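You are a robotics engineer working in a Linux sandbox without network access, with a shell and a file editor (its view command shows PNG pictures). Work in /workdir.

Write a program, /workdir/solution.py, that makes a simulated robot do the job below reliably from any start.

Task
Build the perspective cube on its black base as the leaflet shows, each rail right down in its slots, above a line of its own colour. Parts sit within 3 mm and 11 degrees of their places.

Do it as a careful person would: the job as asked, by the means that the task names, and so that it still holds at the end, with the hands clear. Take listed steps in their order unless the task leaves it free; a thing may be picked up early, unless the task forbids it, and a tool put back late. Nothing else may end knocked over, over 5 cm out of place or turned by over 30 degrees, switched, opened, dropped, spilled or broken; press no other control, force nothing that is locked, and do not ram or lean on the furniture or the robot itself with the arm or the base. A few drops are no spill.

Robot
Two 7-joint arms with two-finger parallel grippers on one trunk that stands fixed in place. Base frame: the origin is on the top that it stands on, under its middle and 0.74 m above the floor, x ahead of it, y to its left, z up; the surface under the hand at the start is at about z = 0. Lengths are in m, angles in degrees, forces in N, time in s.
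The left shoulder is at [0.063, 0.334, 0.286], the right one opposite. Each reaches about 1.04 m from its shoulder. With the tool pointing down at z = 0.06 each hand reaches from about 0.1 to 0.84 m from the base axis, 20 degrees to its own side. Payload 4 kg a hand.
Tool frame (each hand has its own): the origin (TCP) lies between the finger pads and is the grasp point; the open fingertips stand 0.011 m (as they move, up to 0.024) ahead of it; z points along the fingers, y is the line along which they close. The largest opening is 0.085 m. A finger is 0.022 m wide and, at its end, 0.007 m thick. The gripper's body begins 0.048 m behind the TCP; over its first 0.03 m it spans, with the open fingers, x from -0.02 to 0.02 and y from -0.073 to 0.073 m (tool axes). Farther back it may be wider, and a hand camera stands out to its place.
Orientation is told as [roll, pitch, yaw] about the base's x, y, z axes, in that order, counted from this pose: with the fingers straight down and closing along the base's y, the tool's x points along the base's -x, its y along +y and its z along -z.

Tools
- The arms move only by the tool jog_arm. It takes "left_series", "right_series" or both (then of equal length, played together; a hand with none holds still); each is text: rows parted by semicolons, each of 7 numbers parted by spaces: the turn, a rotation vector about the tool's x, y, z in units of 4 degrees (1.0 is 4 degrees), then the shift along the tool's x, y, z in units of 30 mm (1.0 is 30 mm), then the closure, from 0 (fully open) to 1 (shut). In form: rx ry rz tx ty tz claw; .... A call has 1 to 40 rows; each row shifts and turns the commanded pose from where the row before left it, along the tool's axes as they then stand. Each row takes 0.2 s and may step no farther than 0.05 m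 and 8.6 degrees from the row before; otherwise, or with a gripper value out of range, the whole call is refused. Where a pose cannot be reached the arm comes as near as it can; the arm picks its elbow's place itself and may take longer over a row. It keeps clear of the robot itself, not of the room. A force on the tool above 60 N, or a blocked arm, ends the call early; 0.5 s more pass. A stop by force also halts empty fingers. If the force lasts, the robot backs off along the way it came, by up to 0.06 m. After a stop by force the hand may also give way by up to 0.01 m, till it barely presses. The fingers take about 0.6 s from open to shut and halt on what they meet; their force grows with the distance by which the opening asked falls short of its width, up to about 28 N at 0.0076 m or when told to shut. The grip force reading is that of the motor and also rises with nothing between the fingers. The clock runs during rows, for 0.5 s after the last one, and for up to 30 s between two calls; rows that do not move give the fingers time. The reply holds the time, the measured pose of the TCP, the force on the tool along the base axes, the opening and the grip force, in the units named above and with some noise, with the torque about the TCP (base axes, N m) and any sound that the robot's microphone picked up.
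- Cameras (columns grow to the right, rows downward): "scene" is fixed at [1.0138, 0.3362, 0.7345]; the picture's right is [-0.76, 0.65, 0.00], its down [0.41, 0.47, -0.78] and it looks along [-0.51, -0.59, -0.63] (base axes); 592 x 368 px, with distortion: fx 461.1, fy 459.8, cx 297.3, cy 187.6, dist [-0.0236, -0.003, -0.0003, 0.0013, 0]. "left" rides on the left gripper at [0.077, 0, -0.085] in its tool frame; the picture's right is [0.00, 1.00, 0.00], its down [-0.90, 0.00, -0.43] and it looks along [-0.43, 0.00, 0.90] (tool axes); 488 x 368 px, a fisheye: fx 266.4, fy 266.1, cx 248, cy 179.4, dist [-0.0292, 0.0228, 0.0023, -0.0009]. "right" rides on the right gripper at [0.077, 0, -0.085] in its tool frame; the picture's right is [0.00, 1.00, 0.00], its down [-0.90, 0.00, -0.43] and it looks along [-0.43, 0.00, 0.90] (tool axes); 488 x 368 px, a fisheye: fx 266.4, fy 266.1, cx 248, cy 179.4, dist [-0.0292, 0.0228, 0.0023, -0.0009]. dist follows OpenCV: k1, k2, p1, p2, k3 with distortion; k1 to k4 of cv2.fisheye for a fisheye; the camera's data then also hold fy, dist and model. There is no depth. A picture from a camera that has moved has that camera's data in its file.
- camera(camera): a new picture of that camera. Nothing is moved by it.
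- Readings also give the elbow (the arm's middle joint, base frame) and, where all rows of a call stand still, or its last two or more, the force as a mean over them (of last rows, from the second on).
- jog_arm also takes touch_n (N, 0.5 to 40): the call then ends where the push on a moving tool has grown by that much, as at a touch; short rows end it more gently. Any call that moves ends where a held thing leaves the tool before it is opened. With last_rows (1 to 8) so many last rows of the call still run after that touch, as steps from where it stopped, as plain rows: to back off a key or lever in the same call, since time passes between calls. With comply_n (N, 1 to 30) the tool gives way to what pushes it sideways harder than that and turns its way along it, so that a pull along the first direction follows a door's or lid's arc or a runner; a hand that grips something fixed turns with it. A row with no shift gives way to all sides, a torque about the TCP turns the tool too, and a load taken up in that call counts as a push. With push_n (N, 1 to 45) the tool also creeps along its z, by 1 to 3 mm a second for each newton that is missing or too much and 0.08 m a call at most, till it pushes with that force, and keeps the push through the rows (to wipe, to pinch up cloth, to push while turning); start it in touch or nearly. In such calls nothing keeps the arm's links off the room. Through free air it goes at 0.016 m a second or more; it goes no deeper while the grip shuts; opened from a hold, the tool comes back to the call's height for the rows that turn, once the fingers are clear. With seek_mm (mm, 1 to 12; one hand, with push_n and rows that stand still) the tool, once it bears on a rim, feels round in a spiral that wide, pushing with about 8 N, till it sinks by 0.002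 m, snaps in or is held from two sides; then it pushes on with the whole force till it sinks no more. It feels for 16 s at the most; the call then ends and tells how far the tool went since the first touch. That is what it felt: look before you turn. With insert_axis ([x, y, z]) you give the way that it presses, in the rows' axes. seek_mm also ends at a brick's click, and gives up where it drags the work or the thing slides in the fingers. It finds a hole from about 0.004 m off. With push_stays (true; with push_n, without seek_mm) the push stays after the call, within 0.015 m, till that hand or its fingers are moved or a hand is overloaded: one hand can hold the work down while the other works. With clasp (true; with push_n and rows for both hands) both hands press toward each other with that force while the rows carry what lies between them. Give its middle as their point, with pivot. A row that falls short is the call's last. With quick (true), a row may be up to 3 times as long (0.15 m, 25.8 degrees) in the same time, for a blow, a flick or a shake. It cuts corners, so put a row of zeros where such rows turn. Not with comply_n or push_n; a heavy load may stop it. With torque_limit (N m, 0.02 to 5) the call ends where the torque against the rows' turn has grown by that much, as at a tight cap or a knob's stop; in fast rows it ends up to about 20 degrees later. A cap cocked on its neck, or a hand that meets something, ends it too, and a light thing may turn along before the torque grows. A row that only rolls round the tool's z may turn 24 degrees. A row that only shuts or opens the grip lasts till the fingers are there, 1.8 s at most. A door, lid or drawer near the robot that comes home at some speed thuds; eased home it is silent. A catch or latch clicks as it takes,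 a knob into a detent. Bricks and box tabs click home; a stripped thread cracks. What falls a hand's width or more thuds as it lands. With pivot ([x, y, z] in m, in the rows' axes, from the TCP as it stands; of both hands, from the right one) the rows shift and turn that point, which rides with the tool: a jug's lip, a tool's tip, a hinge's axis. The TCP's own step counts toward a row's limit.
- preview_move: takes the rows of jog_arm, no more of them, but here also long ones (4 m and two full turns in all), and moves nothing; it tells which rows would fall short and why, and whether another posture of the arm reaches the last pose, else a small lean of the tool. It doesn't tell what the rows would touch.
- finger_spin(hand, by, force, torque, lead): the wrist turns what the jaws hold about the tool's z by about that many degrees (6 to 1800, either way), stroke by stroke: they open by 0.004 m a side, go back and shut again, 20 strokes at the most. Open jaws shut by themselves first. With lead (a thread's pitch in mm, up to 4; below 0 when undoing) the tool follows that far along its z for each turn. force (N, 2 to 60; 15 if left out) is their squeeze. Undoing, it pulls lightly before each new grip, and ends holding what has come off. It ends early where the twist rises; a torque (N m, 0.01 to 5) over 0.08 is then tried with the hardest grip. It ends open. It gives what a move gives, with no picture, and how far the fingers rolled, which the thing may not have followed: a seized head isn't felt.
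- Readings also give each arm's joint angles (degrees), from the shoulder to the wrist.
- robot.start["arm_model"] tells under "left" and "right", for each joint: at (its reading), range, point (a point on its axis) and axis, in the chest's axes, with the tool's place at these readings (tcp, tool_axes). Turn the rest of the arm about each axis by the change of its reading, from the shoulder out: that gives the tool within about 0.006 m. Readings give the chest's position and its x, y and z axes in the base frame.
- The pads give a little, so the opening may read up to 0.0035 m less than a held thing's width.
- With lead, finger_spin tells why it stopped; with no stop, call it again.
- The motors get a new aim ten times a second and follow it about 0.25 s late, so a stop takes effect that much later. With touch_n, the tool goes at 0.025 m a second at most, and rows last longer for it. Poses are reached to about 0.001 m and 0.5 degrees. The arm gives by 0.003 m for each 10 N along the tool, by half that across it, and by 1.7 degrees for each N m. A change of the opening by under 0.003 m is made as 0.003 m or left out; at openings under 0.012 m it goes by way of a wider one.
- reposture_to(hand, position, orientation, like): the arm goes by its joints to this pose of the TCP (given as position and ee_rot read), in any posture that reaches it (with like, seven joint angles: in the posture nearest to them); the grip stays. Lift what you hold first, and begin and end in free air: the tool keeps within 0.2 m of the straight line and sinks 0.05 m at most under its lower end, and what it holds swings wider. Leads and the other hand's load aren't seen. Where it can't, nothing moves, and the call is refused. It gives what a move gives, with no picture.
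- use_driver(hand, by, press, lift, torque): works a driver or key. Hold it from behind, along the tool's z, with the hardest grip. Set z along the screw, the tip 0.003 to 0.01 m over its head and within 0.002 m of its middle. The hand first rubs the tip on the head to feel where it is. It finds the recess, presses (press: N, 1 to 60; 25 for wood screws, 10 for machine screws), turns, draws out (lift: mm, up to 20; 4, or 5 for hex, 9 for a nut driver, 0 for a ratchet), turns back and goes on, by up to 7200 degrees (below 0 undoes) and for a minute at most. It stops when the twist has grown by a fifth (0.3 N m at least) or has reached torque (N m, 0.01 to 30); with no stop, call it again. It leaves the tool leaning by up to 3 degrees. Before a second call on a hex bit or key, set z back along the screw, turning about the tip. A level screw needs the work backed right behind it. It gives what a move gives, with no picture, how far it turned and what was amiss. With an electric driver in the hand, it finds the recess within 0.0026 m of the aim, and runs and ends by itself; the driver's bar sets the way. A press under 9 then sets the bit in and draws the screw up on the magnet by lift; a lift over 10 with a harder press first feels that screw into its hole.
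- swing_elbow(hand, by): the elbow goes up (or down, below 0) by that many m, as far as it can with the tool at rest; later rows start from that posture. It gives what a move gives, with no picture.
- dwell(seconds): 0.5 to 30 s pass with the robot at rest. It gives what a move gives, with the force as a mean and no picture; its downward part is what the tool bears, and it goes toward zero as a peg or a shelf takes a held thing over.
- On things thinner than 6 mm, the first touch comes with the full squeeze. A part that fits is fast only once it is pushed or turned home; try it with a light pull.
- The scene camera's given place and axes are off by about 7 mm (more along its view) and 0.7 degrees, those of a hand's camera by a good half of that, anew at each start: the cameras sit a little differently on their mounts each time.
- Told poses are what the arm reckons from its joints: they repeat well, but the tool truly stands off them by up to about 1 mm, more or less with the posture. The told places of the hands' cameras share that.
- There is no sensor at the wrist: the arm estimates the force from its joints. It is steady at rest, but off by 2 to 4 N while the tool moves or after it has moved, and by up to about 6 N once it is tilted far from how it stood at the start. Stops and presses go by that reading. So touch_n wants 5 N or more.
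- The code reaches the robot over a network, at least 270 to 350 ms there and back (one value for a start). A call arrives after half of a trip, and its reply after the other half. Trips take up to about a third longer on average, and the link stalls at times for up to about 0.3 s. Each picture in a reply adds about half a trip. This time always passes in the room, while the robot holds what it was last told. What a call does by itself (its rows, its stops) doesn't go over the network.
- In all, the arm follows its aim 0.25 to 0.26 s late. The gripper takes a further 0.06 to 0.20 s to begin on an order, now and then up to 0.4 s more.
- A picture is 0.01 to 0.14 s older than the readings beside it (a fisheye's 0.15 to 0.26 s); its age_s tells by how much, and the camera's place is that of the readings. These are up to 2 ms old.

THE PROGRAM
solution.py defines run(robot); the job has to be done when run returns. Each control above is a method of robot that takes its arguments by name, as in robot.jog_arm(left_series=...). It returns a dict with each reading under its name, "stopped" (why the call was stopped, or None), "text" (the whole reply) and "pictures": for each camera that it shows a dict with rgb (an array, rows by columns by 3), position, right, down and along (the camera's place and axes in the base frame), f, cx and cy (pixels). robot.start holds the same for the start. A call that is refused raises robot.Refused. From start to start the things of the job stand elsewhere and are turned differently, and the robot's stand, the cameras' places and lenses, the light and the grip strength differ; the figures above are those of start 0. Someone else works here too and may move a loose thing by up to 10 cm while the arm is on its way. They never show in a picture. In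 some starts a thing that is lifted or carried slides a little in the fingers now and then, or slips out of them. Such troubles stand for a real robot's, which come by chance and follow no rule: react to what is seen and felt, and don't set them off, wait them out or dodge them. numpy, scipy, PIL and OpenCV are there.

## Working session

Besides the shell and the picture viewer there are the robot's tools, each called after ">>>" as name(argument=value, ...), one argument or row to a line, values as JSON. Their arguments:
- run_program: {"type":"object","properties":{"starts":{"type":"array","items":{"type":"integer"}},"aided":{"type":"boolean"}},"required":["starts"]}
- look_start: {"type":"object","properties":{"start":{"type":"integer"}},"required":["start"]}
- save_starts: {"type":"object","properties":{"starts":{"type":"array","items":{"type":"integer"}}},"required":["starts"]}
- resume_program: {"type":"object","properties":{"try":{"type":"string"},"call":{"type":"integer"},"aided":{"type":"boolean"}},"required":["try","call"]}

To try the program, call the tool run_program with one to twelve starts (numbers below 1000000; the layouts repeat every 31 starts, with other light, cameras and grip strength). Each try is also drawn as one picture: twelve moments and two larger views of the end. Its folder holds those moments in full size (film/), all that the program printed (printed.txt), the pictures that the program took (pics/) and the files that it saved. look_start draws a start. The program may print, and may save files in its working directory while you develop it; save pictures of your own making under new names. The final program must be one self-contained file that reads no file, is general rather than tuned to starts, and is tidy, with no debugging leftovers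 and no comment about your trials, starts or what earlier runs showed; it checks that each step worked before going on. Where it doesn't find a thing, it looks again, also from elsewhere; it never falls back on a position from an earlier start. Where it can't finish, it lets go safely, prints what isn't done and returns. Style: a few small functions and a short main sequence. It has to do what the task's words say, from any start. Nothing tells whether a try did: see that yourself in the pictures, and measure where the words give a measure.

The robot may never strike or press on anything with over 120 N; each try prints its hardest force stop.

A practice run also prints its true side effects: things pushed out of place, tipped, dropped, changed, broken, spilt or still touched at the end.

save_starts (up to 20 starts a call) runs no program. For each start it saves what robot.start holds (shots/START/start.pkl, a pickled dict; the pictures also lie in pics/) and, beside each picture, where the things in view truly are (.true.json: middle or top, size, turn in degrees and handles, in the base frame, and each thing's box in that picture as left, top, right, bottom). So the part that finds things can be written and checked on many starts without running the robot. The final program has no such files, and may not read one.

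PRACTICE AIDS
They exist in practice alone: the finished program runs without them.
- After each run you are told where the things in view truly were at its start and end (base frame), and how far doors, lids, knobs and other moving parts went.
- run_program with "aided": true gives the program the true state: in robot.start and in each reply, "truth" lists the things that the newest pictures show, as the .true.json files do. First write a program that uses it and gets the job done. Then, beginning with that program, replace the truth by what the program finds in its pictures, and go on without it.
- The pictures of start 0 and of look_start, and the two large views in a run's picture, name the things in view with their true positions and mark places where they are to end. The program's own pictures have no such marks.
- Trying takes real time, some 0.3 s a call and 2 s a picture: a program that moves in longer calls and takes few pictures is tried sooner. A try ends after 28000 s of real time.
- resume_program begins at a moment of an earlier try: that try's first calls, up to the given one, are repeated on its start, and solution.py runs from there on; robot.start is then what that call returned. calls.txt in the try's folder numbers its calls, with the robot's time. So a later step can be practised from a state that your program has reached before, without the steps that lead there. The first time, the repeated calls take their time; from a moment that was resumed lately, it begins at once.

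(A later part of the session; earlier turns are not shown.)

```bash
cd /workdir && cat src/70_job.py src/75_mend.py src/80_main.py src/90_debug.py; cat miss_hook.py fail_hook.py ev.sh
```

```text
# ---------------------------------------------------------------- picking and placing

def recheck(bench, part, view, spread):
    """A part as a close view shows it, sought around where it was last seen."""
    offsets = grid((-15, 15, 1), (-15, 15, 1), (0, 0, 1))
    others = [other for other in bench.parts + [bench.held] if other not in (part, None)]
    guesses = [part] + best_guesses(part.kind, [part.pose], offsets, [view], others)
    return max((refit(guess, [view], others, spread) for guess in guesses), key=lambda fit: fit.quality)


def pick(bench, part, way, grip):
    """Takes a part with a grip, after a close look, and lifts it a little."""
    hand, grip = bench.hand, way @ grip
    hand.opening = thickness(part.kind) + PLAY
    part.misses += 2
    bench.tried.append(part.pose @ grip)
    bench.travel(part.pose @ grip @ shift(z=-HOVER))
    tilt = 0.3 if np.abs(part.pose[2, :3]).max() > 0.9999 else 3
    view = bench.look()
    seen = recheck(bench, part, view, (4, 4, 1, tilt, tilt, 4))
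    note("pick", show(seen), "was", show(part), against_truth(seen))  #DBG
    if seen.quality < 0.45:
        raise Setback("the %s part is no longer there" % part.kind)
    part.pose = seen.pose
    tool, hover = part.pose @ grip, part.pose @ grip @ shift(z=0.008 - HOVER)
    if turn_right_way(part, [view], bench.parts) or bench.room(tool, hand.opening, bench.obstacles(part)) == 0:
        raise Setback("the %s part lies otherwise than it seemed" % part.kind)
    hand.move(hover)
    if hand.feel(tool, 8) < 0.004:
        hand.set_opening(0)
    if abs(hand.width - thickness(part.kind)) > 0.004:
        hand.set_opening(max(hand.width, thickness(part.kind)) + PLAY)
        hand.move(hover)
        raise Setback("the fingers did not get hold of the %s part" % part.kind)
    bench.loose.remove(part)
    bench.held, bench.in_hand, bench.taken_from = part, inv(grip), part.pose
    bench.in_hand[[0, 2], 3] = apply(inv(hand.pose), part.centre)[[0, 2]]
    hand.move(shift(z=0.035) @ hand.pose, pace=0.4)


def check_hold(bench, hand):
    if hand.width < 0.005:
        raise Setback("the %s part has slipped out of the fingers" % bench.held.kind)


def measure_hold(bench, view, knocked=False):
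    """Sees how the part sits in the fingers; it may have slid or swung, above all if it has knocked against something."""
    part, tool = bench.held, view.tool
    part.pose = tool @ bench.in_hand
    pads = shift(*apply(tool, (0, 0, 0.015))) @ turn(z=heading(tool))
    swung = [pads @ turn(y=pitch) @ inv(pads) @ part.pose for pitch in range(-24, 25, 3)]
    sought, spread = (0, 0.4) if part.kind == "blue" else (16, 2)  # a post's outline tells little of its distance
    offsets = grid((-sought, sought, 1), (0, 0, 1), (-18, 10, 1)) @ pads[:3, :3].T
    fits = [refit(guess, [view], [], (spread, 0.3, 2, 0.3, 1.5, 0.3), about=pads, by_colour=False)
            for guess in [part] + best_guesses(part.kind, swung, offsets, [view], [])]
    best = max(fits, key=lambda fit: fit.quality + 0.12 * (fit is fits[0] and not knocked))
    note("hold q%.2f (%.2f) slid" % (best.quality, fits[0].quality), apply(inv(tool), best.centre) / MM - bench.in_hand[:3, 3] / MM, rotvec(inv(tool) @ best.pose @ inv(bench.in_hand)), against_truth(best))  #DBG
    if best.quality > 0.35:
        part.pose, bench.in_hand = best.pose, inv(tool) @ best.pose
    elif knocked:
        raise Setback("it cannot be seen how the %s part sits in the fingers" % part.kind)


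def measure_bearers(bench, seat, view, knocked):
    """Sees exactly where the parts are that the held part is to go on; a knock may have shifted them."""
    others = bench.parts + [bench.held]
    for part in [bearer.part for bearer, _ in seat.anchors] or [bench.base]:
        if part.kind == "blue":
            seen = refit(part, [view], others, (1, 1, 0.2, 1, 1, 2), about=shift(*apply(part.pose, (0, 0, -0.065))))
        else:
            spread = (1, 1, 0.2, 0.05, 0.05, 0.1 if part is bench.base else 2)
            seen = recheck(bench, part, view, spread) if knocked else refit(part, [view], others, spread)
        note("bearer", show(seen), "moved", (seen.centre - part.centre) / MM, against_truth(seen))  #DBG
        part.pose, part.quality = seen.pose if seen.quality > 0.4 else part.pose, seen.quality


def rail_entry(end, press):
    """A rail's poses over its seat: one end dips in and is set against its block, then the other end follows."""
    foot = shift(end * 0.064, 0, -0.009)
    return [shift(end * along * MM, 0, height * MM) @ foot @ turn(y=end * tilt) @ inv(foot)
            for along, height, tilt in ((-3, 34, 5), (-3, 24, 5), (press, 24, 5), (press, 23, 0), (0, 20, 0))]


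def way_in(bench, seat, grip, attempt):
    """The tool's poses from just above a seat down into it; later attempts aim a little differently."""
    target, cloud = seat.pose(bench.base), bench.obstacles()
    ahead = turn(z=heading(target @ grip))[:3, 0]
    if len(seat.anchors) == 2:
        end = -np.sign(ahead @ target[:3, 0])
        entries = [[target @ pose for pose in rail_entry(side, 1.2 + 0.6 * attempt)] + [target] for side in (end, -end)]
    else:
        aside = shift(*ahead * (0, 0.0016, -0.0016, 0)[attempt])
        entries = [[shift(z=seat.depth + 0.005) @ aside @ target, shift(z=seat.depth / 2) @ aside @ target, target]]
    rooms = [min(bench.room(pose @ grip, bench.hand.width + PLAY, cloud) for pose in entry) for entry in entries]
    if max(rooms) == 0 or bench.hand.margin(target @ grip) < -6:
        raise Setback("the hand has no room as it holds the %s part" % seat.kind)
    return [pose @ grip for pose in entries[np.argmax(np.minimum(rooms, 0.008))]]


def lower(bench, seat, way, attempt=0):
    """Lowers the held part into a seat; returns how far above it the part has stopped."""
    hand = bench.hand
    tool = seat.pose(bench.base) @ inv(bench.in_hand @ way)
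    back = -unit(tool[:3, 0] * (1, 1, 0)) * (0.01 if len(seat.anchors) == 2 else 0.025)
    bench.travel(shift(*back[:2], seat.depth + 0.025) @ tool)
    check_hold(bench, hand)
    view = bench.look()
    measure_hold(bench, view, knocked=attempt > 0)
    measure_bearers(bench, seat, view, knocked=attempt > 0)
    first, *entry, home = way_in(bench, seat, inv(bench.in_hand @ way), attempt)
    hand.move(shift(z=0.007) @ first, first)
    if all(hand.feel(pose, 12) < 0.004 for pose in entry):
        hand.feel(shift(z=-0.006) @ home, 12)
    check_hold(bench, hand)
    note("short %.1f" % ((hand.pose[2, 3] - home[2, 3]) / MM))  #DBG
    return hand.pose[2, 3] - home[2, 3]


def release(bench):
    """Lets go of the held part, draws back and sees where it has come to rest."""
    hand, part = bench.hand, bench.held
    part.pose, bench.held = hand.pose @ bench.in_hand, None
    bench.loose.append(part)
    roomy = bench.room(hand.pose, hand.width + 2 * PLAY, bench.obstacles(part)) > 0.002
    hand.set_opening(hand.width + PLAY * (2 if roomy else 1))
    hand.move(shift(z=HOVER) @ hand.pose, pace=0.6)
    seen = recheck(bench, part, bench.look(), (2, 2, 2, 1, 1, 3))
    note("placed", show(seen), "moved", (seen.centre - part.centre) / MM, against_truth(seen))  #DBG
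    part.pose, part.quality = seen.pose, seen.quality


def fill(bench, seat, part, way, grip):
    """Brings a part into a seat and checks that it sits there."""
    pick(bench, part, way, grip)
    for attempt in range(4):
        short = lower(bench, seat, way, attempt)
        if short < 0.003:
            break
        bench.hand.move(shift(z=max(seat.depth + 0.012 - short, 0.005)) @ bench.hand.pose, pace=0.3)
    else:
        raise Setback("%s does not go in" % seat.name)
    release(bench)
    if part.quality > 0.45:
        seat.accept(part, bench.base)
    if not seat.part:
        raise Setback("%s is not seen in its place" % seat.name)
    bench.loose.remove(part)


# ---------------------------------------------------------------- parts that lie awkwardly

def lay_down(bench, rest, way):
    lower(bench, Seat("", bench.held.kind, inv(bench.base.pose) @ rest), way)
    release(bench)


def roll_over(bench):
    """The left hand takes the held rail by its end and gives it a quarter turn between the opened fingers."""
    hand, helper = bench.hand, bench.helper
    lying = max(SPUN[bench.held.kind], key=lambda way: (bench.in_hand @ way)[0, 0] - (bench.in_hand @ way)[2, 2])
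    bench.travel(shift(0.45, -0.15, 0.35) @ turn(z=-90) @ inv(bench.in_hand @ lying))
    note("ROLL")  #DBG
    measure_hold(bench, bench.look())
    vice = hand.pose @ bench.in_hand @ lying @ shift(-0.062) @ turn(y=90) @ turn(z=180)
    helper.opening = 0.04
    helper.move(vice @ shift(z=-0.07))
    helper.feel(vice, 8)
    helper.set_opening(0)
    check_hold(bench, helper)
    hand.set_opening(0.045)
    helper.play([vice @ turn(z=roll) for roll in (*range(-6, -91, -6), -90, -90)])
    hand.set_opening(0)
    check_hold(bench, hand)
    bench.in_hand = bench.in_hand @ turn(x=90)
    helper.set_opening(0.04)
    helper.play([vice @ turn(z=-90) @ shift(z=-back) for back in (0.02, 0.05, 0.08)]
                + [vice @ turn(z=roll) @ shift(z=-0.08) for roll in range(-84, 1, 6)])
    park(helper)


def drag_clear(bench, part):
    """Draws a hemmed-in part toward free room, with the shut fingertips on its top."""
    def freedom(step):
        return sum(min(distances(beside, shift(*s * step) @ part.pose, part.shape.boxes).min(), 0.02)
                   for s in (0.25, 0.5, 1))

    def ease(tool):
        room = min(min(bench.room(pose, 0, cloud), hand.margin(pose) * MM) for pose in (tool, shift(*step) @ tool))
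        return room + 0.002 * abs(tool[:3, 0] @ unit(step))

    hand, cloud = bench.hand, bench.obstacles(part)
    beside = cloud[cloud[:, 2] > bottom(part.kind, part.pose) + 0.004]
    top = part.centre + (0, 0, thickness(part.kind) / 2 / np.abs(part.pose[2, :3]).max() + fingertip(0))
    step = max((turn(z=way)[:3, 0] * 0.035 for way in range(0, 360, 30)), key=freedom)
    tool = max((shift(*top) @ turn(z=yaw) @ DOWN for yaw in range(0, 360, 15)), key=ease)
    if min(bench.room(pose, 0, cloud) for pose in (tool, shift(*step) @ tool)) == 0 or hand.margin(tool) < 0:
        raise Setback("the %s part cannot be reached" % part.kind)
    note("drag", show(part), step / MM, heading(tool))  #DBG
    hand.opening = 0
    bench.travel(shift(z=0.02) @ tool)
    hand.feel(shift(z=-0.006) @ tool, 6)
    hand.play([shift(*s * step) @ hand.pose for s in np.linspace(0, 1, 10)], push_n=8)
    part.pose = shift(*step) @ part.pose
    hand.move(shift(z=0.03) @ hand.pose)


def rearrange(bench, parts):
    """Makes one of the parts easier to use: lays it down elsewhere and better side up, or draws it clear."""
    for part in sorted(parts, key=lambda part: part.misses):
        for rest in resting_poses(bench, part):
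            choice = choose(bench, [part], rest, SPUN[part.kind])
            if choice:
                _, way, grip = choice
                note("rearrange", show(part), "to", show(Part(part.kind, rest @ inv(way))))  #DBG
                pick(bench, part, way, grip)
                if part.kind in ("red", "green") and abs(way[2, 2]) < 0.5 and grip[2, 2] < -0.9:
                    roll_over(bench)
                    way = turn(x=-90) @ way
                return lay_down(bench, rest, way)
    part = min(parts, key=lambda part: part.misses)
    part.misses += 1
    drag_clear(bench, part)


def park(helper):
    """Takes the left hand out of the way; what it still holds is let go down on the table."""
    rest = helper.from_polar(15, 0.36, 0.4, 60)
    helper.move(rest)
    if helper.opening == 0 and helper.width > 0.005:
        helper.feel(shift(z=-0.35) @ rest, 6)
        helper.set_opening(Hand.OPEN)
        helper.move(rest)


def lay_aside(bench):
    """Lays the held part down where it came from or in a free place; failing that, right below the hand."""
    def awkward(choice):
        tool = choice[1] @ inv(bench.in_hand @ choice[0])
        return strain(bench, part.kind, tool, shift(z=HOVER) @ tool, cloud) == np.inf

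    hand, part, cloud = bench.hand, bench.held, bench.obstacles()
    one_end_first = [turn(*tilt * bench.in_hand[1, :3]) for tilt in (15, -15, 30, -30)]
    ways = sorted(SPUN[part.kind], key=np.trace, reverse=True) + one_end_first
    for way, rest in sorted(product(ways, (bench.taken_from, *resting_poses(bench, part))), key=awkward)[:3]:
        with suppress(Setback):
            lay_down(bench, rest, way)
        if not bench.holding:
            return
    hand.feel(shift(z=TRAY_TOP - hand.pose[2, 3]) @ hand.pose, 6)
    release(bench)


def free_hands(bench):
    park(bench.helper)
    if bench.holding:
        lay_aside(bench)
    bench.held = None


# ---------------------------------------------------------------- the job

ATTEMPTS = 20


def reaches_over(part, base):
    return np.abs(apply(inv(base.pose) @ part.pose, part.shape.cloud)[:, :2]).max(axis=1).min() < 0.112


def loosen_unborne(bench, empty):
    """A part that should rest on an empty seat is not built in, and is in the way."""
    for seat in bench.seats:
        if seat.part and any(bearer is empty for bearer, _ in seat.anchors):
            bench.loose.append(seat.part)
            seat.part = None


def build(bench):
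    """Fills the empty seats in order. Whatever lies loose on the base is dealt with first."""
    for seat in bench.empty_seats:
        note("=====", seat.name)  #DBG
        if any(part.kind == seat.kind for part in bench.loose):
            loosen_unborne(bench, seat)
        strays = [part for part in bench.loose if reaches_over(part, bench.base) and part.misses < 6]
        parts = strays or [part for part in bench.loose if part.kind == seat.kind]
        if not parts:
            raise Setback("no part was found for %s" % seat.name)
        choice = choose(bench, [part for part in parts if part.kind == seat.kind], seat.pose(bench.base), ALIKE[seat.kind])
        if not choice:
            return rearrange(bench, parts)
        fill(bench, seat, *choice)


def run(robot):
    bench = Bench(robot)
    for attempt in range(ATTEMPTS + 1):
        try:
            free_hands(bench)
            survey(bench, attempt)
            if not bench.empty_seats or attempt == ATTEMPTS:
                break
            build(bench)
        except (Setback, robot.Refused) as setback:
            print("Setback:", setback)
            note("SETBACK", setback)  #DBG
    print("Not done:", ", ".join(seat.name for seat in bench.empty_seats) or "nothing")


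import pickle, traceback
np.set_printoptions(precision=2, suppress=True, linewidth=200)
LOG, TRUTH, LINES = [], [], []
NAME = {"block": "corner block", "red": "red rail", "green": "green rail"}


def note(*a):
    LINES.append(" ".join(map(str, a)))


def show(p):
    return "%s %s yaw %.1f tilt %.1f q%.2f" % (p.kind, np.round(p.centre / MM, 1), np.degrees(np.arctan2(p.pose[1, 0], p.pose[0, 0])), angle(np.abs(p.pose[2, 2])), p.quality)


def against_truth(p):
    ts = [t for t in TRUTH if t["name"] == NAME.get(p.kind)]
    if not ts:
        return ""
    t = min(ts, key=lambda t: norm(p.centre - t["centre"]))
    m = 360 if p.kind == "block" else 180
    return "TRUTH err %s yaw %.1f tilt %s" % (np.round((p.centre - t["centre"]) / MM, 1), (np.degrees(np.arctan2(p.pose[1, 0], p.pose[0, 0])) - t["yaw"] + m / 2) % m - m / 2, t["tilt"])


def keep(bench, picture):
    pk = lambda ps: [(p.kind, p.pose.copy()) for p in ps if p is not None]
    LOG.append(dict(lens={k: v for k, v in picture.items() if k != "rgb"}, call=Spy.calls, tool=bench.hand.pose.copy(), mount=bench.mount.copy(), width=bench.hand.width, base=pk([bench.base]), built=pk(bench.built), loose=pk(bench.loose), leaflet=pk(bench.standing), held=bench.held and (bench.held.kind, bench.in_hand.copy()), truth=list(TRUTH)))
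    note("look", len(LOG) - 1)


class Spy:
    calls = 0

    def __init__(self, robot):
        self.robot, self.start, self.Refused = robot, robot.start, robot.Refused

    def __getattr__(self, name):
        def call(**k):
            r = getattr(self.robot, name)(**k)
            Spy.calls += 1
            if name == "camera" and r.get("truth") is not None:
                TRUTH[:] = r["truth"]
            for word in ("thud", "click", "crack", "left the", "leaves", "slid", "slip"):
                if word in r.get("text", ""):
                    note("HEARD", [l for l in r["text"].split("\n") if word in l][0][:200])
            return r
        return call


real_run = run


def run(robot):
    try:
        real_run(Spy(robot))
    except Exception:
        note(traceback.format_exc())
        print(traceback.format_exc()[-600:])
    finally:
        open("notes.txt", "w").write("\n".join(LINES))
        pickle.dump(LOG, open("log.pkl", "wb"))


# practice only: aims the first insertion wrongly
real_way_in, AIM = way_in, {}


def way_in(bench, seat, grip, attempt):
    poses = real_way_in(bench, seat, grip, attempt)
    if seat.name in AIM:
        off = seat.pose(bench.base)[:3, :3] @ AIM.pop(seat.name)
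        note("DROPPED aim", off / MM)
        poses = [shift(*off) @ p for p in poses]
    return poses


hook_run = run


def run(robot):
    rng = np.random.default_rng(int(robot.start["pictures"]["right"]["rgb"][::9, ::9].sum()))
    for seat in leaflet_order():
        if seat.name == "bottom red rail 2" or rng.random() < (0.45 if "rail" in seat.name else 0.25):
            AIM[seat.name] = turn(z=rng.choice([0, 180, 0, 180, 90, -90]))[:3, 0] * 0.004
    hook_run(robot)


real_lower, real_lay_down, COUNT = lower, lay_down, {"n": 0, "deny": 0}


def lower(bench, seat, way, attempt=0):
    if seat.name:
        COUNT["n"] += 1
        if COUNT["n"] in (2, 7, 13):      # fails at once: laid down straight below
            COUNT["deny"] = 3
            raise Setback("REHEARSAL no way at all")
        if COUNT["n"] in (4, 9, 15, 20, 24):  # fails over the seat: carried back
            tool = seat.pose(bench.base) @ inv(bench.in_hand @ way)
            bench.travel(shift(z=seat.depth + 0.025) @ tool)
            raise Setback("REHEARSAL over the seat")
    return real_lower(bench, seat, way, attempt)


def lay_down(bench, rest, way):
    if COUNT["deny"]:
        COUNT["deny"] -= 1
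        raise Setback("denied")
    return real_lay_down(bench, rest, way)
#!/bin/bash
# ev.sh run : events of a run
grep -n "^=====\|SETBACK\|DROPPED\|REFUSED\|HEARD\|^drag\|^ROLL\|^rearrange\|Traceback" runs/$1/notes.txt | awk '/=====/{last=$0;next} {if(last!="")printf "%s\n",last; last=""; print "    "substr($0,1,130)}'
```

```bash
cd /workdir && ls runs | tail -30 && for r in 028_start141 028_start145 028_start151; do echo "#### $r"; ./ev.sh $r | head -40; done
```

```text
022_start128
022_start129
022_start130
022_start131
023_start127
024_start127
025_start132
025_start133
026_start134
026_start135
026_start136
026_start137
026_start138
026_start139
027_start140
027_start141
027_start142
027_start143
027_start144
027_start145
027_start146
027_start147
027_start148
027_start149
027_start150
027_start151
028_start141
028_start142
028_start145
028_start151
#### 028_start141
231:===== bottom red rail 2
    248:DROPPED aim [ 4.   -0.01  0.  ]
467:===== top green rail 1
    479:SETBACK the fingers did not get hold of the green part
531:===== top green rail 1
    548:DROPPED aim [ 4. -0.  0.]
    560:SETBACK top green rail 1 is not seen in its place
610:===== post 2
    612:rearrange blue [ 380.6 -402.2  133.9] yaw 85.6 tilt 0.0 q0.44 to blue [445.1 -82.5  18. ] yaw 153.4 tilt 90.0 q0.00
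    618:SETBACK the blue part is no longer there
667:===== post 2
    673:SETBACK the arm did not get there (None)
    675:HEARD stopped in row 3 (right hand): the held thing left the tool; the commanded pose is now the measured one
    677:SETBACK the arm did not get there (stopped in row 3 (right hand): the held thing left the tool; the commanded pose is now the 
726:===== post 2
    734:SETBACK the blue part is no longer there
    736:HEARD stopped in row 3 (right hand): the held thing left the tool; the commanded pose is now the measured one
    738:SETBACK the arm did not get there (stopped in row 3 (right hand): the held thing left the tool; the commanded pose is now the 
788:===== post 2
    793:HEARD stopped in row 4 (right hand): the held thing left the tool; the commanded pose is now the measured one
    795:SETBACK the arm did not get there (stopped in row 4 (right hand): the held thing left the tool; the commanded pose is now the 
846:===== post 2
    851:SETBACK the arm did not get there (stopped in row 9 (right hand): the force on the tool passed its limit at 62 N (the readings
901:===== post 2
    907:SETBACK the arm did not get there (None)
    909:HEARD stopped in row 3 (right hand): the held thing left the tool; the commanded pose is now the measured one
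    911:SETBACK the arm did not get there (stopped in row 3 (right hand): the held thing left the tool; the commanded pose is now the 
961:===== top block 2
    962:drag green [ 299.3 -399.1   72. ] yaw -172.1 tilt 9.5 q0.54 [17.5  30.31  0.  ] 119.99999999999999
1020:===== top block 2
    1022:rearrange green [ 304.  -356.3   48.3] yaw -161.3 tilt 87.2 q0.73 to green [478.1  50.4  18. ] yaw -90.0 tilt 90.0 q0.00
    1033:ROLL
1107:===== top block 2
    1108:SETBACK no part was found for top block 2
1158:===== top block 2
    1159:SETBACK the block part cannot be reached
1209:===== top block 2
    1210:SETBACK no part was found for top block 2
1259:===== top block 2
    1260:SETBACK no part was found for top block 2
#### 028_start145
127:===== bottom block 4
    134:SETBACK the block part is no longer there
251:===== bottom green rail 2
    268:DROPPED aim [-4. -0.  0.]
    282:SETBACK the hand has no room as it holds the green part
411:===== bottom red rail 2
    428:DROPPED aim [-4.  0.  0.]
572:===== top block 2
    587:DROPPED aim [4. 0. 0.]
735:===== top red rail 2
    751:DROPPED aim [-0. -4.  0.]
    763:SETBACK top red rail 2 is not seen in its place
810:===== top green rail 1
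    851:SETBACK top green rail 1 is not seen in its place
898:===== post 2
    900:rearrange blue [ 381.8 -401.8  133. ] yaw 90.7 tilt 0.0 q0.79 to blue [ 413.8 -668.9   18. ] yaw 30.0 tilt 90.0 q0.00
    906:SETBACK the blue part is no longer there
953:===== post 2
    959:SETBACK the arm did not get there (None)
    960:HEARD stopped in row 3 (right hand): the held thing left the tool; the commanded pose is now the measured one
    962:SETBACK the arm did not get there (stopped in row 3 (right hand): the held thing left the tool; the commanded pose is now the 
1010:===== post 2
    1012:rearrange red [ 384.6 -315.2  217.8] yaw 95.5 tilt 0.0 q0.69 to red [472.1  41.   18. ] yaw 90.0 tilt 0.0 q0.00
1082:===== post 2
    1090:SETBACK the blue part is no longer there
    1092:HEARD stopped in row 3 (right hand): the held thing left the tool; the commanded pose is now the measured one
    1094:SETBACK the arm did not get there (stopped in row 3 (right hand): the held thing left the tool; the commanded pose is now the
1142:===== post 2
    1144:rearrange green [ 297.8 -403.5   81.7] yaw -177.9 tilt 13.6 q0.61 to green [ 413.8 -668.9   18. ] yaw 90.0 tilt 0.0 q0.00
    1150:SETBACK the green part is no longer there
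1197:===== post 2
    1203:SETBACK the arm did not get there (stopped in row 2 (right hand): the force on the tool passed its limit at 74 N (the reading
1253:===== post 1
    1259:SETBACK the arm did not get there (None)
    1261:HEARD stopped in row 4 (right hand): the held thing left the tool; the commanded pose is now the measured one
    1263:SETBACK the arm did not get there (stopped in row 4 (right hand): the held thing left the tool; the commanded pose is now the
1311:===== post 1
    1319:SETBACK the blue part is no longer there
    1321:HEARD stopped in row 3 (right hand): the held thing left the tool; the commanded pose is now the measured one
    1323:SETBACK the arm did not get there (stopped in row 3 (right hand): the held thing left the tool; the commanded pose is now the
#### 028_start151
56:===== bottom block 1
    71:DROPPED aim [ 0. -4.  0.]
96:===== bottom block 2
    103:SETBACK the block part is no longer there
169:===== bottom block 2
    184:DROPPED aim [ 0. -4.  0.]
274:===== bottom green rail 2
    290:DROPPED aim [-0.01 -4.    0.  ]
313:===== bottom red rail 1
    329:DROPPED aim [ 0.01 -4.    0.  ]
    341:SETBACK bottom red rail 1 is not seen in its place
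430:===== bottom red rail 2
    446:DROPPED aim [4. 0. 0.]
518:===== post 3
    534:DROPPED aim [4. 0. 0.]
    563:SETBACK post 3 does not go in
734:===== top block 3
    750:DROPPED aim [ 4.   -0.02  0.  ]
799:===== top green rail 1
    815:DROPPED aim [-4.    0.03  0.  ]
840:===== top green rail 2
    856:DROPPED aim [-4.  0.  0.]
882:===== top red rail 1
    898:DROPPED aim [-0.02 -4.    0.  ]
924:===== top red rail 2
    940:DROPPED aim [ 4.   -0.02  0.  ]
    953:SETBACK top red rail 2 is not seen in its place
1002:===== top red rail 2
    1009:SETBACK the red part is no longer there
1057:===== top red rail 2
    1058:drag red [ 200.3 -316.5  242.2] yaw -90.3 tilt 34.7 q0.56 [-35.   0.   0.] 180.0
1113:===== top block 4
    1114:drag green [ 284.6 -231.5   79.1] yaw -0.1 tilt 10.6 q0.54 [ 0. 35.  0.] -45.000000000000014
1164:===== top block 1
    1165:SETBACK no part was found for top block 1
1207:===== post 4
    1213:HEARD heard: thud
    1215:SETBACK the arm did not get there (stopped in row 2 (right hand): the force on the tool passed its limit at 74 N (the reading
    1217:HEARD stopped in row 3 (right hand): the held thing left the tool; the commanded pose is now the measured one
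    1219:SETBACK the arm did not get there (stopped in row 3 (right hand): the held thing left the tool; the commanded pose is now the
```

```bash
cd /workdir; cat dev.py resume.py
```

```text
import glob,pickle,time,sys
exec(''.join(open(f).read() for f in sorted(glob.glob('/workdir/src/[0-8]*.py'))))
np.set_printoptions(precision=2,suppress=True,linewidth=170)
TOLD=shift(.0764,.0001,-.0849); TOLD[:3,:3]=[[0,-.90255,-.43058],[1,0,0],[0,-.43058,.90255]]
def draw_boxes(im,view,pose,boxes,z=1,col=(0,255,255)):
    for c in boxes:
        for e in box_edges(c):
            q=apply(inv(view.camera)@pose,np.linspace(*e,12)); q=q[q[:,2]>0.005]
            if len(q)>1: cv2.polylines(im,[((view.project(q)+.5)*z*16-8).astype(np.int32)],False,col,1,cv2.LINE_AA,4)
def bgr(view,z=1): return cv2.resize(view.lens['rgb'][...,::-1].copy(),None,fx=z,fy=z,interpolation=cv2.INTER_CUBIC)
def tile(ims,cols,name='v/a.png'):
    ims=list(ims); h=max(i.shape[0] for i in ims); w=max(i.shape[1] for i in ims)
    ims=[cv2.copyMakeBorder(i,0,h-i.shape[0],0,w-i.shape[1],0) for i in ims]
    while len(ims)%cols: ims.append(ims[0]*0)
    cv2.imwrite(name,np.vstack([np.hstack(ims[k:k+cols]) for k in range(0,len(ims),cols)]))
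def note(*a): pass
def lean(a): return angle(a[2])
NAME={'block':'corner block','red':'red rail','green':'green rail'}
def show(p): return "%s %s yaw %.1f tilt %.1f q%.2f" % (p.kind, np.round(p.centre / MM, 1), np.degrees(np.arctan2(p.pose[1, 0], p.pose[0, 0])), angle(np.abs(p.pose[2, 2])), p.quality)
def against_truth(p): return ''
class Run:
    def __init__(s,d):
        s.d=sorted(glob.glob(f'/workdir/runs/{d}*'))[0]; s.log=pickle.load(open(s.d+'/log.pkl','rb'))
        s.files=sorted(glob.glob(s.d+'/pics/*_right.png'),key=lambda f:int(f.split('/')[-1].split('_')[0]))[-len(s.log):]
        s.notes=open(s.d+'/notes.txt').read().split('\n'); s.mount=s.log[-1]['mount']; s.balance=np.ones(3,np.float32)
        V=[s.view(i) for i in range(10)]; [v.colours for v in V]; balance_colours(s.parts([i for i,e in enumerate(s.log) if e['base']][0],'base')[0],V)
    def view(s,i):
        e=s.log[i]; return View(dict(e['lens'],rgb=cv2.imread(s.files[i])[...,::-1].copy()),e['tool'],s.mount.copy(),s.balance,e['width'])
    def after(s,i):
        k=s.notes.index('look %d'%i); return s.notes[k+1] if k+1<len(s.notes) else ''
    def parts(s,i,*keys): return [Part(*p) for k in (keys or ('base','built','loose','leaflet')) for p in s.log[i][k]]
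    def bench(s,i):
        class R: start=pickle.load(open('/workdir/shots/3/start.pkl','rb'))
        b=Bench(R); b.mount=s.mount; b.base=s.parts(i,'base')[0]; [seat.accept(p,b.base) for p in s.parts(i,'built') for seat in b.seats]; b.loose=s.parts(i,'loose'); b.standing=s.parts(i,'leaflet'); b.hand.pose=s.log[i]['tool']; b.spots=[np.r_[p[:2,3],TRAY_TOP] for k,p in [x for x in s.log if x['loose']][0]['loose'] if abs(bottom(k,p)-TRAY_TOP)<0.003 and k!='blue']; return b
    def idx(s,line): return [int(l.split()[1]) for l in s.notes[:line] if l.startswith('look')][-1]
def draw_part(im,view,part,others=(),z=1,col=(255,255,0)):
    _,px,_=view.outline(part,others,inv(view.camera)@part.pose)
    for p in (px+.5)*z-.5: cv2.circle(im,(int(round(p[0]*16)),int(round(p[1]*16))),12,col,-1,cv2.LINE_AA,4)
# resume.py RUN CALL [extra.py] : append a shim that restores the bench's state at that call
import sys,glob,pickle
d=glob.glob('runs/'+sys.argv[1])[0]; call=int(sys.argv[2]); log=pickle.load(open(d+'/log.pkl','rb'))
e=[x for x in log if x['call']<=call][-1]; e={k:v for k,v in e.items() if k not in('lens','truth')}
first=[x for x in log if x['loose']][0]
s=int(d.split('start')[1].split('_')[0])%31
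st=pickle.load(open(f'shots/{s}/start.pkl','rb'))
blob=pickle.dumps((e,first['loose'],st['arm_model']),2)
open('solution.py','a').write('''

STATE = pickle.loads(%r)
RealBench = Bench


def Bench(robot):
    e, first, model = STATE
    robot.start = dict(robot.start, arm_model=model, pictures=robot.camera(camera="right")["pictures"])
    b = RealBench(robot)
    b.mount[:] = e["mount"]
    b.base, b.standing = Part(*e["base"][0]), [Part(*p) for p in e["leaflet"]]
    b.loose = [Part(*p) for p in e["loose"]]
    for p in e["built"]:
        for seat in b.seats:
            seat.accept(Part(*p), b.base)
    b.spots = [np.r_[p[:2, 3], TRAY_TOP] for k, p in first if abs(bottom(k, p) - TRAY_TOP) < 0.003 and k != "blue"]
    b.hand.opening = b.hand.width
    return b
''' % blob)
if len(sys.argv)>3: open('solution.py','a').write(open(sys.argv[3]).read())
```

```bash
cd /workdir && sed -n 531,620p runs/028_start141/notes.txt | cut -c1-230
```

```text
===== top green rail 1
chose green [412.7 -73.5  17. ] yaw 87.9 tilt 0.0 q0.70 cost 1.2 pitch -0 yaw -180 tips [-0.  0. -6.]
jog 11 {} off [-0.37 -0.84  0.3 ] [-0.3  0.1 -0.1] w 27.5 F [2.7, -2.0, -0.3] J [-68   4 -17  93   1  83  -1] None
jog swing J [-20   3 -12  94   1  83 -64] off 0.3 None
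jog swing J [  30    2   -6   94    1   83 -128] off 0.2 None
jog 15 {} off [-1.34  0.46  0.3 ] [-0.1  -0.4   0.16] w 27.5 F [0.9, 1.3, 0.4] J [  33   32   -4  105    3   42 -131] None
look 75
pick green [412.9 -72.5  16.5] yaw 88.0 tilt 0.1 q0.68 was green [412.7 -73.5  17. ] yaw 87.9 tilt 0.0 q0.70 TRUTH err [-0.1  0.5 -1.5] yaw -0.0 tilt 0
jog 4 {} off [ 0.42 -0.56  0.1 ] [-0.11 -0.31  0.28] w 27.5 F [1.3, -1.0, -0.1] J [  33   33   -4  106    3   41 -130] None
jog 18 {'touch_n': 8} off [ 0.63 -0.16 -0.6 ] [-0.01  0.19 -0.02] w 27.5 F [0.7, -0.1, 1.2] J [  34   40   -2  108    3   33 -131] None
jog 3 {} off [ 0.09 -0.3   0.  ] [ 0.4  0.3 -0. ] w 18.0 F [-0.3, 0.3, 3.2] J [  35   40   -2  108    3   32 -131] None
jog 6 {} off [-0.33 -0.79  0.3 ] [ 0. -0.  0.] w 18.0 F [1.8, -2.5, -0.6] J [  34   36   -4  107    4   38 -132] None
jog 23 {} off [1.27 0.7  0.62] [-0.1  -0.1  -0.28] w 18.0 F [1.8, 1.1, -2.7] J [ -2  -9  14 118   2  71  15] None
look 76
hold q0.65 (0.65) slid [ 0.6   0.09 -0.97] [-0.05  0.03  0.09] TRUTH err [-0.6 -0.5 -0. ] yaw 0.2 tilt 1
bearer block [ 205.3 -403.2  217.2] yaw 0.4 tilt 0.0 q0.36 moved [-0.21 -0.    0.01] TRUTH err [ 0.3 -0.2  0.2] yaw 0.4 tilt 0
bearer block [ 376.  -403.7  217.2] yaw 89.9 tilt 0.0 q0.65 moved [ 0.02 -0.2   0.01] TRUTH err [ 0.  -0.7  0.2] yaw -0.1 tilt 0
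DROPPED aim [ 4. -0.  0.]
jog 6 {} off [ 0.38 -0.38 -0.43] [ 0.32 -0.07 -0.24] w 18.0 F [0.8, -2.5, 0.6] J [ -2  -3  14 116   2  72  15] None
jog 5 {'touch_n': 12} off [-0.08  0.22 -2.2 ] [0.15 1.03 0.06] w 18.0 F [0.9, 0.1, 7.3] J [ -2  -3  14 118   2  69  15] None
jog 4 {'touch_n': 12} off [ 0.21 -0.18 -0.01] [-0.25 -0.17  0.06] w 18.0 F [-0.7, -0.2, 5.0] J [ -2  -1  14 116   2  70  14] None
jog 10 {'touch_n': 12} off [ 0.79  0.12 -0.25] [ 0.05 -0.27  0.16] w 18.0 F [1.9, -0.7, 7.8] J [ -2  -5  14 121   1  64  16] None
jog 3 {'touch_n': 12} off [-1.21 -0.28  0.36] [-0.05 -0.07  0.16] w 18.0 F [1.7, -0.9, 7.3] J [ -2  -5  14 122   2  64  16] None
jog 9 {'touch_n': 12} off [-0.11 -0.28  0.45] [-0.15  0.03  0.06] w 18.0 F [2.2, 1.7, 4.8] J [ -3  -3  14 125   1  58  16] None
short -6.5
jog 3 {} off [-0.2  0.2  0.3] [ 0. -0.  0.] w 37.6 F [2.5, 0.6, -0.3] J [ -3  -3  14 125   1  58  16] None
jog 6 {} off [ 1.2 -0.   1.6] [ 0.3 -0.4  0. ] w 37.6 F [2.2, 2.1, -1.2] J [ -2  -7  14 116   2  71  15] None
look 77
placed green [ 294.7 -403.4  210.3] yaw 178.2 tilt 0.2 q0.22 moved [-0.1   0.07 -0.5 ] TRUTH err [ -2.3  -3.4 129.3] yaw -6.8 tilt 15
SETBACK top green rail 1 is not seen in its place
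jog 3 {} off [ 0.1 -0.3  0.2] [-0.1  0.1 -0.1] w 85.1 F [-0.3, -1.2, 0.8] J [  4   7  22  82  -3  91 124] None
jog 10 {} off [ 0.03 -0.74  0.1 ] [ 0.1  -0.2  -0.01] w 37.6 F [2.4, 0.5, 0.4] J [-3  3 15 94 -1 84 18] None
jog swing J [-68   3   5  94   0  83   1] off 0.6 None
jog 6 {} off [ 0.42 -0.54  0.1 ] [-0.2 -0.2 -0. ] w 37.6 F [2.3, -0.4, 0.0] J [-67   6   5  90   0  84   0] None
jog 3 {} off [ 0.07 -0.13  0.2 ] [-0. -0. -0.] w 84.8 F [2.5, 0.1, -1.0] J [-67   6   6  91   0  84   1] None
look 78
jog 8 {} off [-0.1  -0.41 -0.8 ] [ 0.1  0.1 -0.2] w 84.8 F [0.9, -0.9, -1.6] J [-48   6  -9  90   1  84   0] None
look 79
jog 8 {} off [ 0.46  0.33 -0.4 ] [0.1 0.2 0.1] w 84.8 F [0.8, 0.5, -0.3] J [-29   6 -22  90   2  84  -2] None
look 80
jog 8 {} off [ 0.78 -0.14  0.6 ] [-0.   0.1  0.1] w 84.8 F [2.4, -0.7, -1.2] J [-12   8 -40  90   5  84  -5] None
look 81
jog 8 {} off [ 0.33 -0.12 -0.4 ] [-0.1 -0.2  0.3] w 84.8 F [2.8, -0.2, 0.2] J [ 10  10 -53  90   8  84  -8] None
look 82
jog 8 {} off [-0.37 -1.06 -0.96] [ 0.21  0.4  -0.1 ] w 84.8 F [4.8, -0.7, 0.2] J [ 34  28 -52  71  24  83 -18] None
look 83
jog 9 {} off [ 0.37 -0.43  0.15] [-0.04  0.2  -0.4 ] w 84.8 F [-0.6, 0.4, -0.7] J [ 13  27 -46  70  21  82 -15] None
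look 84
jog 9 {} off [-0.75  0.55  1.01] [ 0.24 -0.1   0.4 ] w 84.8 F [1.6, -1.0, -0.6] J [-10  26 -38  70  17  82 -12] None
look 85
jog 9 {} off [ 0.24 -0.48 -0.67] [ 0.   0.1 -0. ] w 84.8 F [2.3, 0.6, 0.2] J [-31  25 -31  69  14  81 -10] None
look 86
jog 9 {} off [-0.76 -0.51  1.  ] [ 0.1  0.1 -0. ] w 84.8 F [0.0, 0.0, -1.8] J [-50  24 -23  70  10  80  -7] None
look 87
base again base [ 289.7 -317.9   27.1] yaw 0.0 tilt 0.0 q0.87 base [ 283.4 -318.    27. ] yaw -0.2 tilt 0.0 q0.63
again block [ 205.  -403.    46.8] yaw -0.1 tilt 0.5 q0.72 moved 0.5 4
again block [ 376.  -403.    47.3] yaw 89.7 tilt 0.4 q0.71 moved 0.7 4
again block [ 374.9 -232.5   46.9] yaw -179.9 tilt 0.7 q0.78 moved 0.8 4
again block [ 205.7 -232.5   47.2] yaw -90.4 tilt 0.2 q0.68 moved 0.2 4
again green [ 290.9 -403.2   46.4] yaw -0.1 tilt 2.0 q0.51 moved 1.5 4
again green [ 290.7 -232.1   46.3] yaw 180.0 tilt 0.3 q0.77 moved 1.0 4
again red [ 375.2 -318.1   46.2] yaw 90.3 tilt 2.2 q0.72 moved 1.1 4
again red [ 205.  -316.8   46. ] yaw -89.8 tilt 0.9 q0.76 moved 1.4 4
again blue [ 205.  -403.3  132.8] yaw 0.2 tilt 0.1 q0.85 moved 0.6 4
again blue [ 380.6 -402.2  133.9] yaw 85.6 tilt 2.5 q0.44 moved 5.3 4
again blue [ 374.7 -233.1  132.3] yaw -179.7 tilt 0.2 q0.73 moved 0.3 4
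again blue [ 206.  -232.9  133.2] yaw -89.6 tilt 0.1 q0.80 moved 1.0 4
again block [ 204.7 -403.6  217. ] yaw -0.3 tilt 0.6 q0.86 moved 1.0 4
again block [ 377.3 -403.1  219. ] yaw 87.4 tilt 4.5 q0.30 moved 2.3 4
again block [ 375.2 -232.9  216.8] yaw 179.9 tilt 0.4 q0.77 moved 0.4 4
again block [ 206.4 -232.4  217.1] yaw -90.7 tilt 0.2 q0.82 moved 0.4 3
again red [ 389.4 -552.8   17. ] yaw 87.9 tilt 3.2 q0.75 moved 0.6 4
again red [ 279.2 -552.7   17.2] yaw 89.1 tilt 3.7 q0.75 moved 0.5 4
again green [279.7 -82.3  17.8] yaw 88.9 tilt 3.6 q0.78 moved 0.1 4
again green [ 295.5 -403.7  212.5] yaw 180.0 tilt 1.1 q0.12 moved 2.4 2
found blue [ 380.6 -402.2  133.9] yaw 85.6 tilt 0.0 q0.44 
found red [ 389.4 -552.8   17. ] yaw 87.9 tilt 0.0 q0.75 TRUTH err [-0.6 -0.8 -1. ] yaw -0.1 tilt 0
found red [ 279.2 -552.7   17.2] yaw 89.1 tilt 0.0 q0.75 TRUTH err [-0.8 -0.7 -0.8] yaw 0.1 tilt 0
found green [279.7 -82.3  17.8] yaw 88.9 tilt 0.0 q0.78 TRUTH err [-0.3 -0.3 -0.2] yaw -0.1 tilt 0
===== post 2
chose blue [ 380.6 -402.2  133.9] yaw 85.6 tilt 0.0 q0.44 cost 15.5 pitch 30 yaw 90 tips [ -5.2  -0.  -18. ]
rearrange blue [ 380.6 -402.2  133.9] yaw 85.6 tilt 0.0 q0.44 to blue [445.1 -82.5  18. ] yaw 153.4 tilt 90.0 q0.00
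jog 10 {} off [-0.   -0.96  0.1 ] [0.   0.   0.06] w 28.4 F [3.7, 0.5, -0.1] J [-57   4 -22  93   2  83  -1] None
jog swing J [-37   3 -13  94   1  83 -70] off 0.2 None
jog 15 {} off [-0.13  0.41  0.61] [ 0.05 -0.1   0.03] w 28.4 F [0.9, -1.7, 0.3] J [-56  48  -2  94 -33  90 -24] None
look 88
pick blue [ 381.8 -404.1  133.5] yaw 85.2 tilt 0.1 q0.21 was blue [ 380.6 -402.2  133.9] yaw 85.6 tilt 0.0 q0.44 
SETBACK the blue part is no longer there
jog 3 {} off [-0.19  0.91  0.  ] [ 0.1 -0.3  0.4] w 85.1 F [-0.4, -1.1, 1.4] J [  4   6  22  83  -2  91 124] None
jog 15 {} off [ 0.94 -1.09  0.1 ] [-0.2  -0.3   0.25] w 28.4 F [3.6, -0.8, -0.6] J [-28   3  -3  93   0  84 -70] None
```

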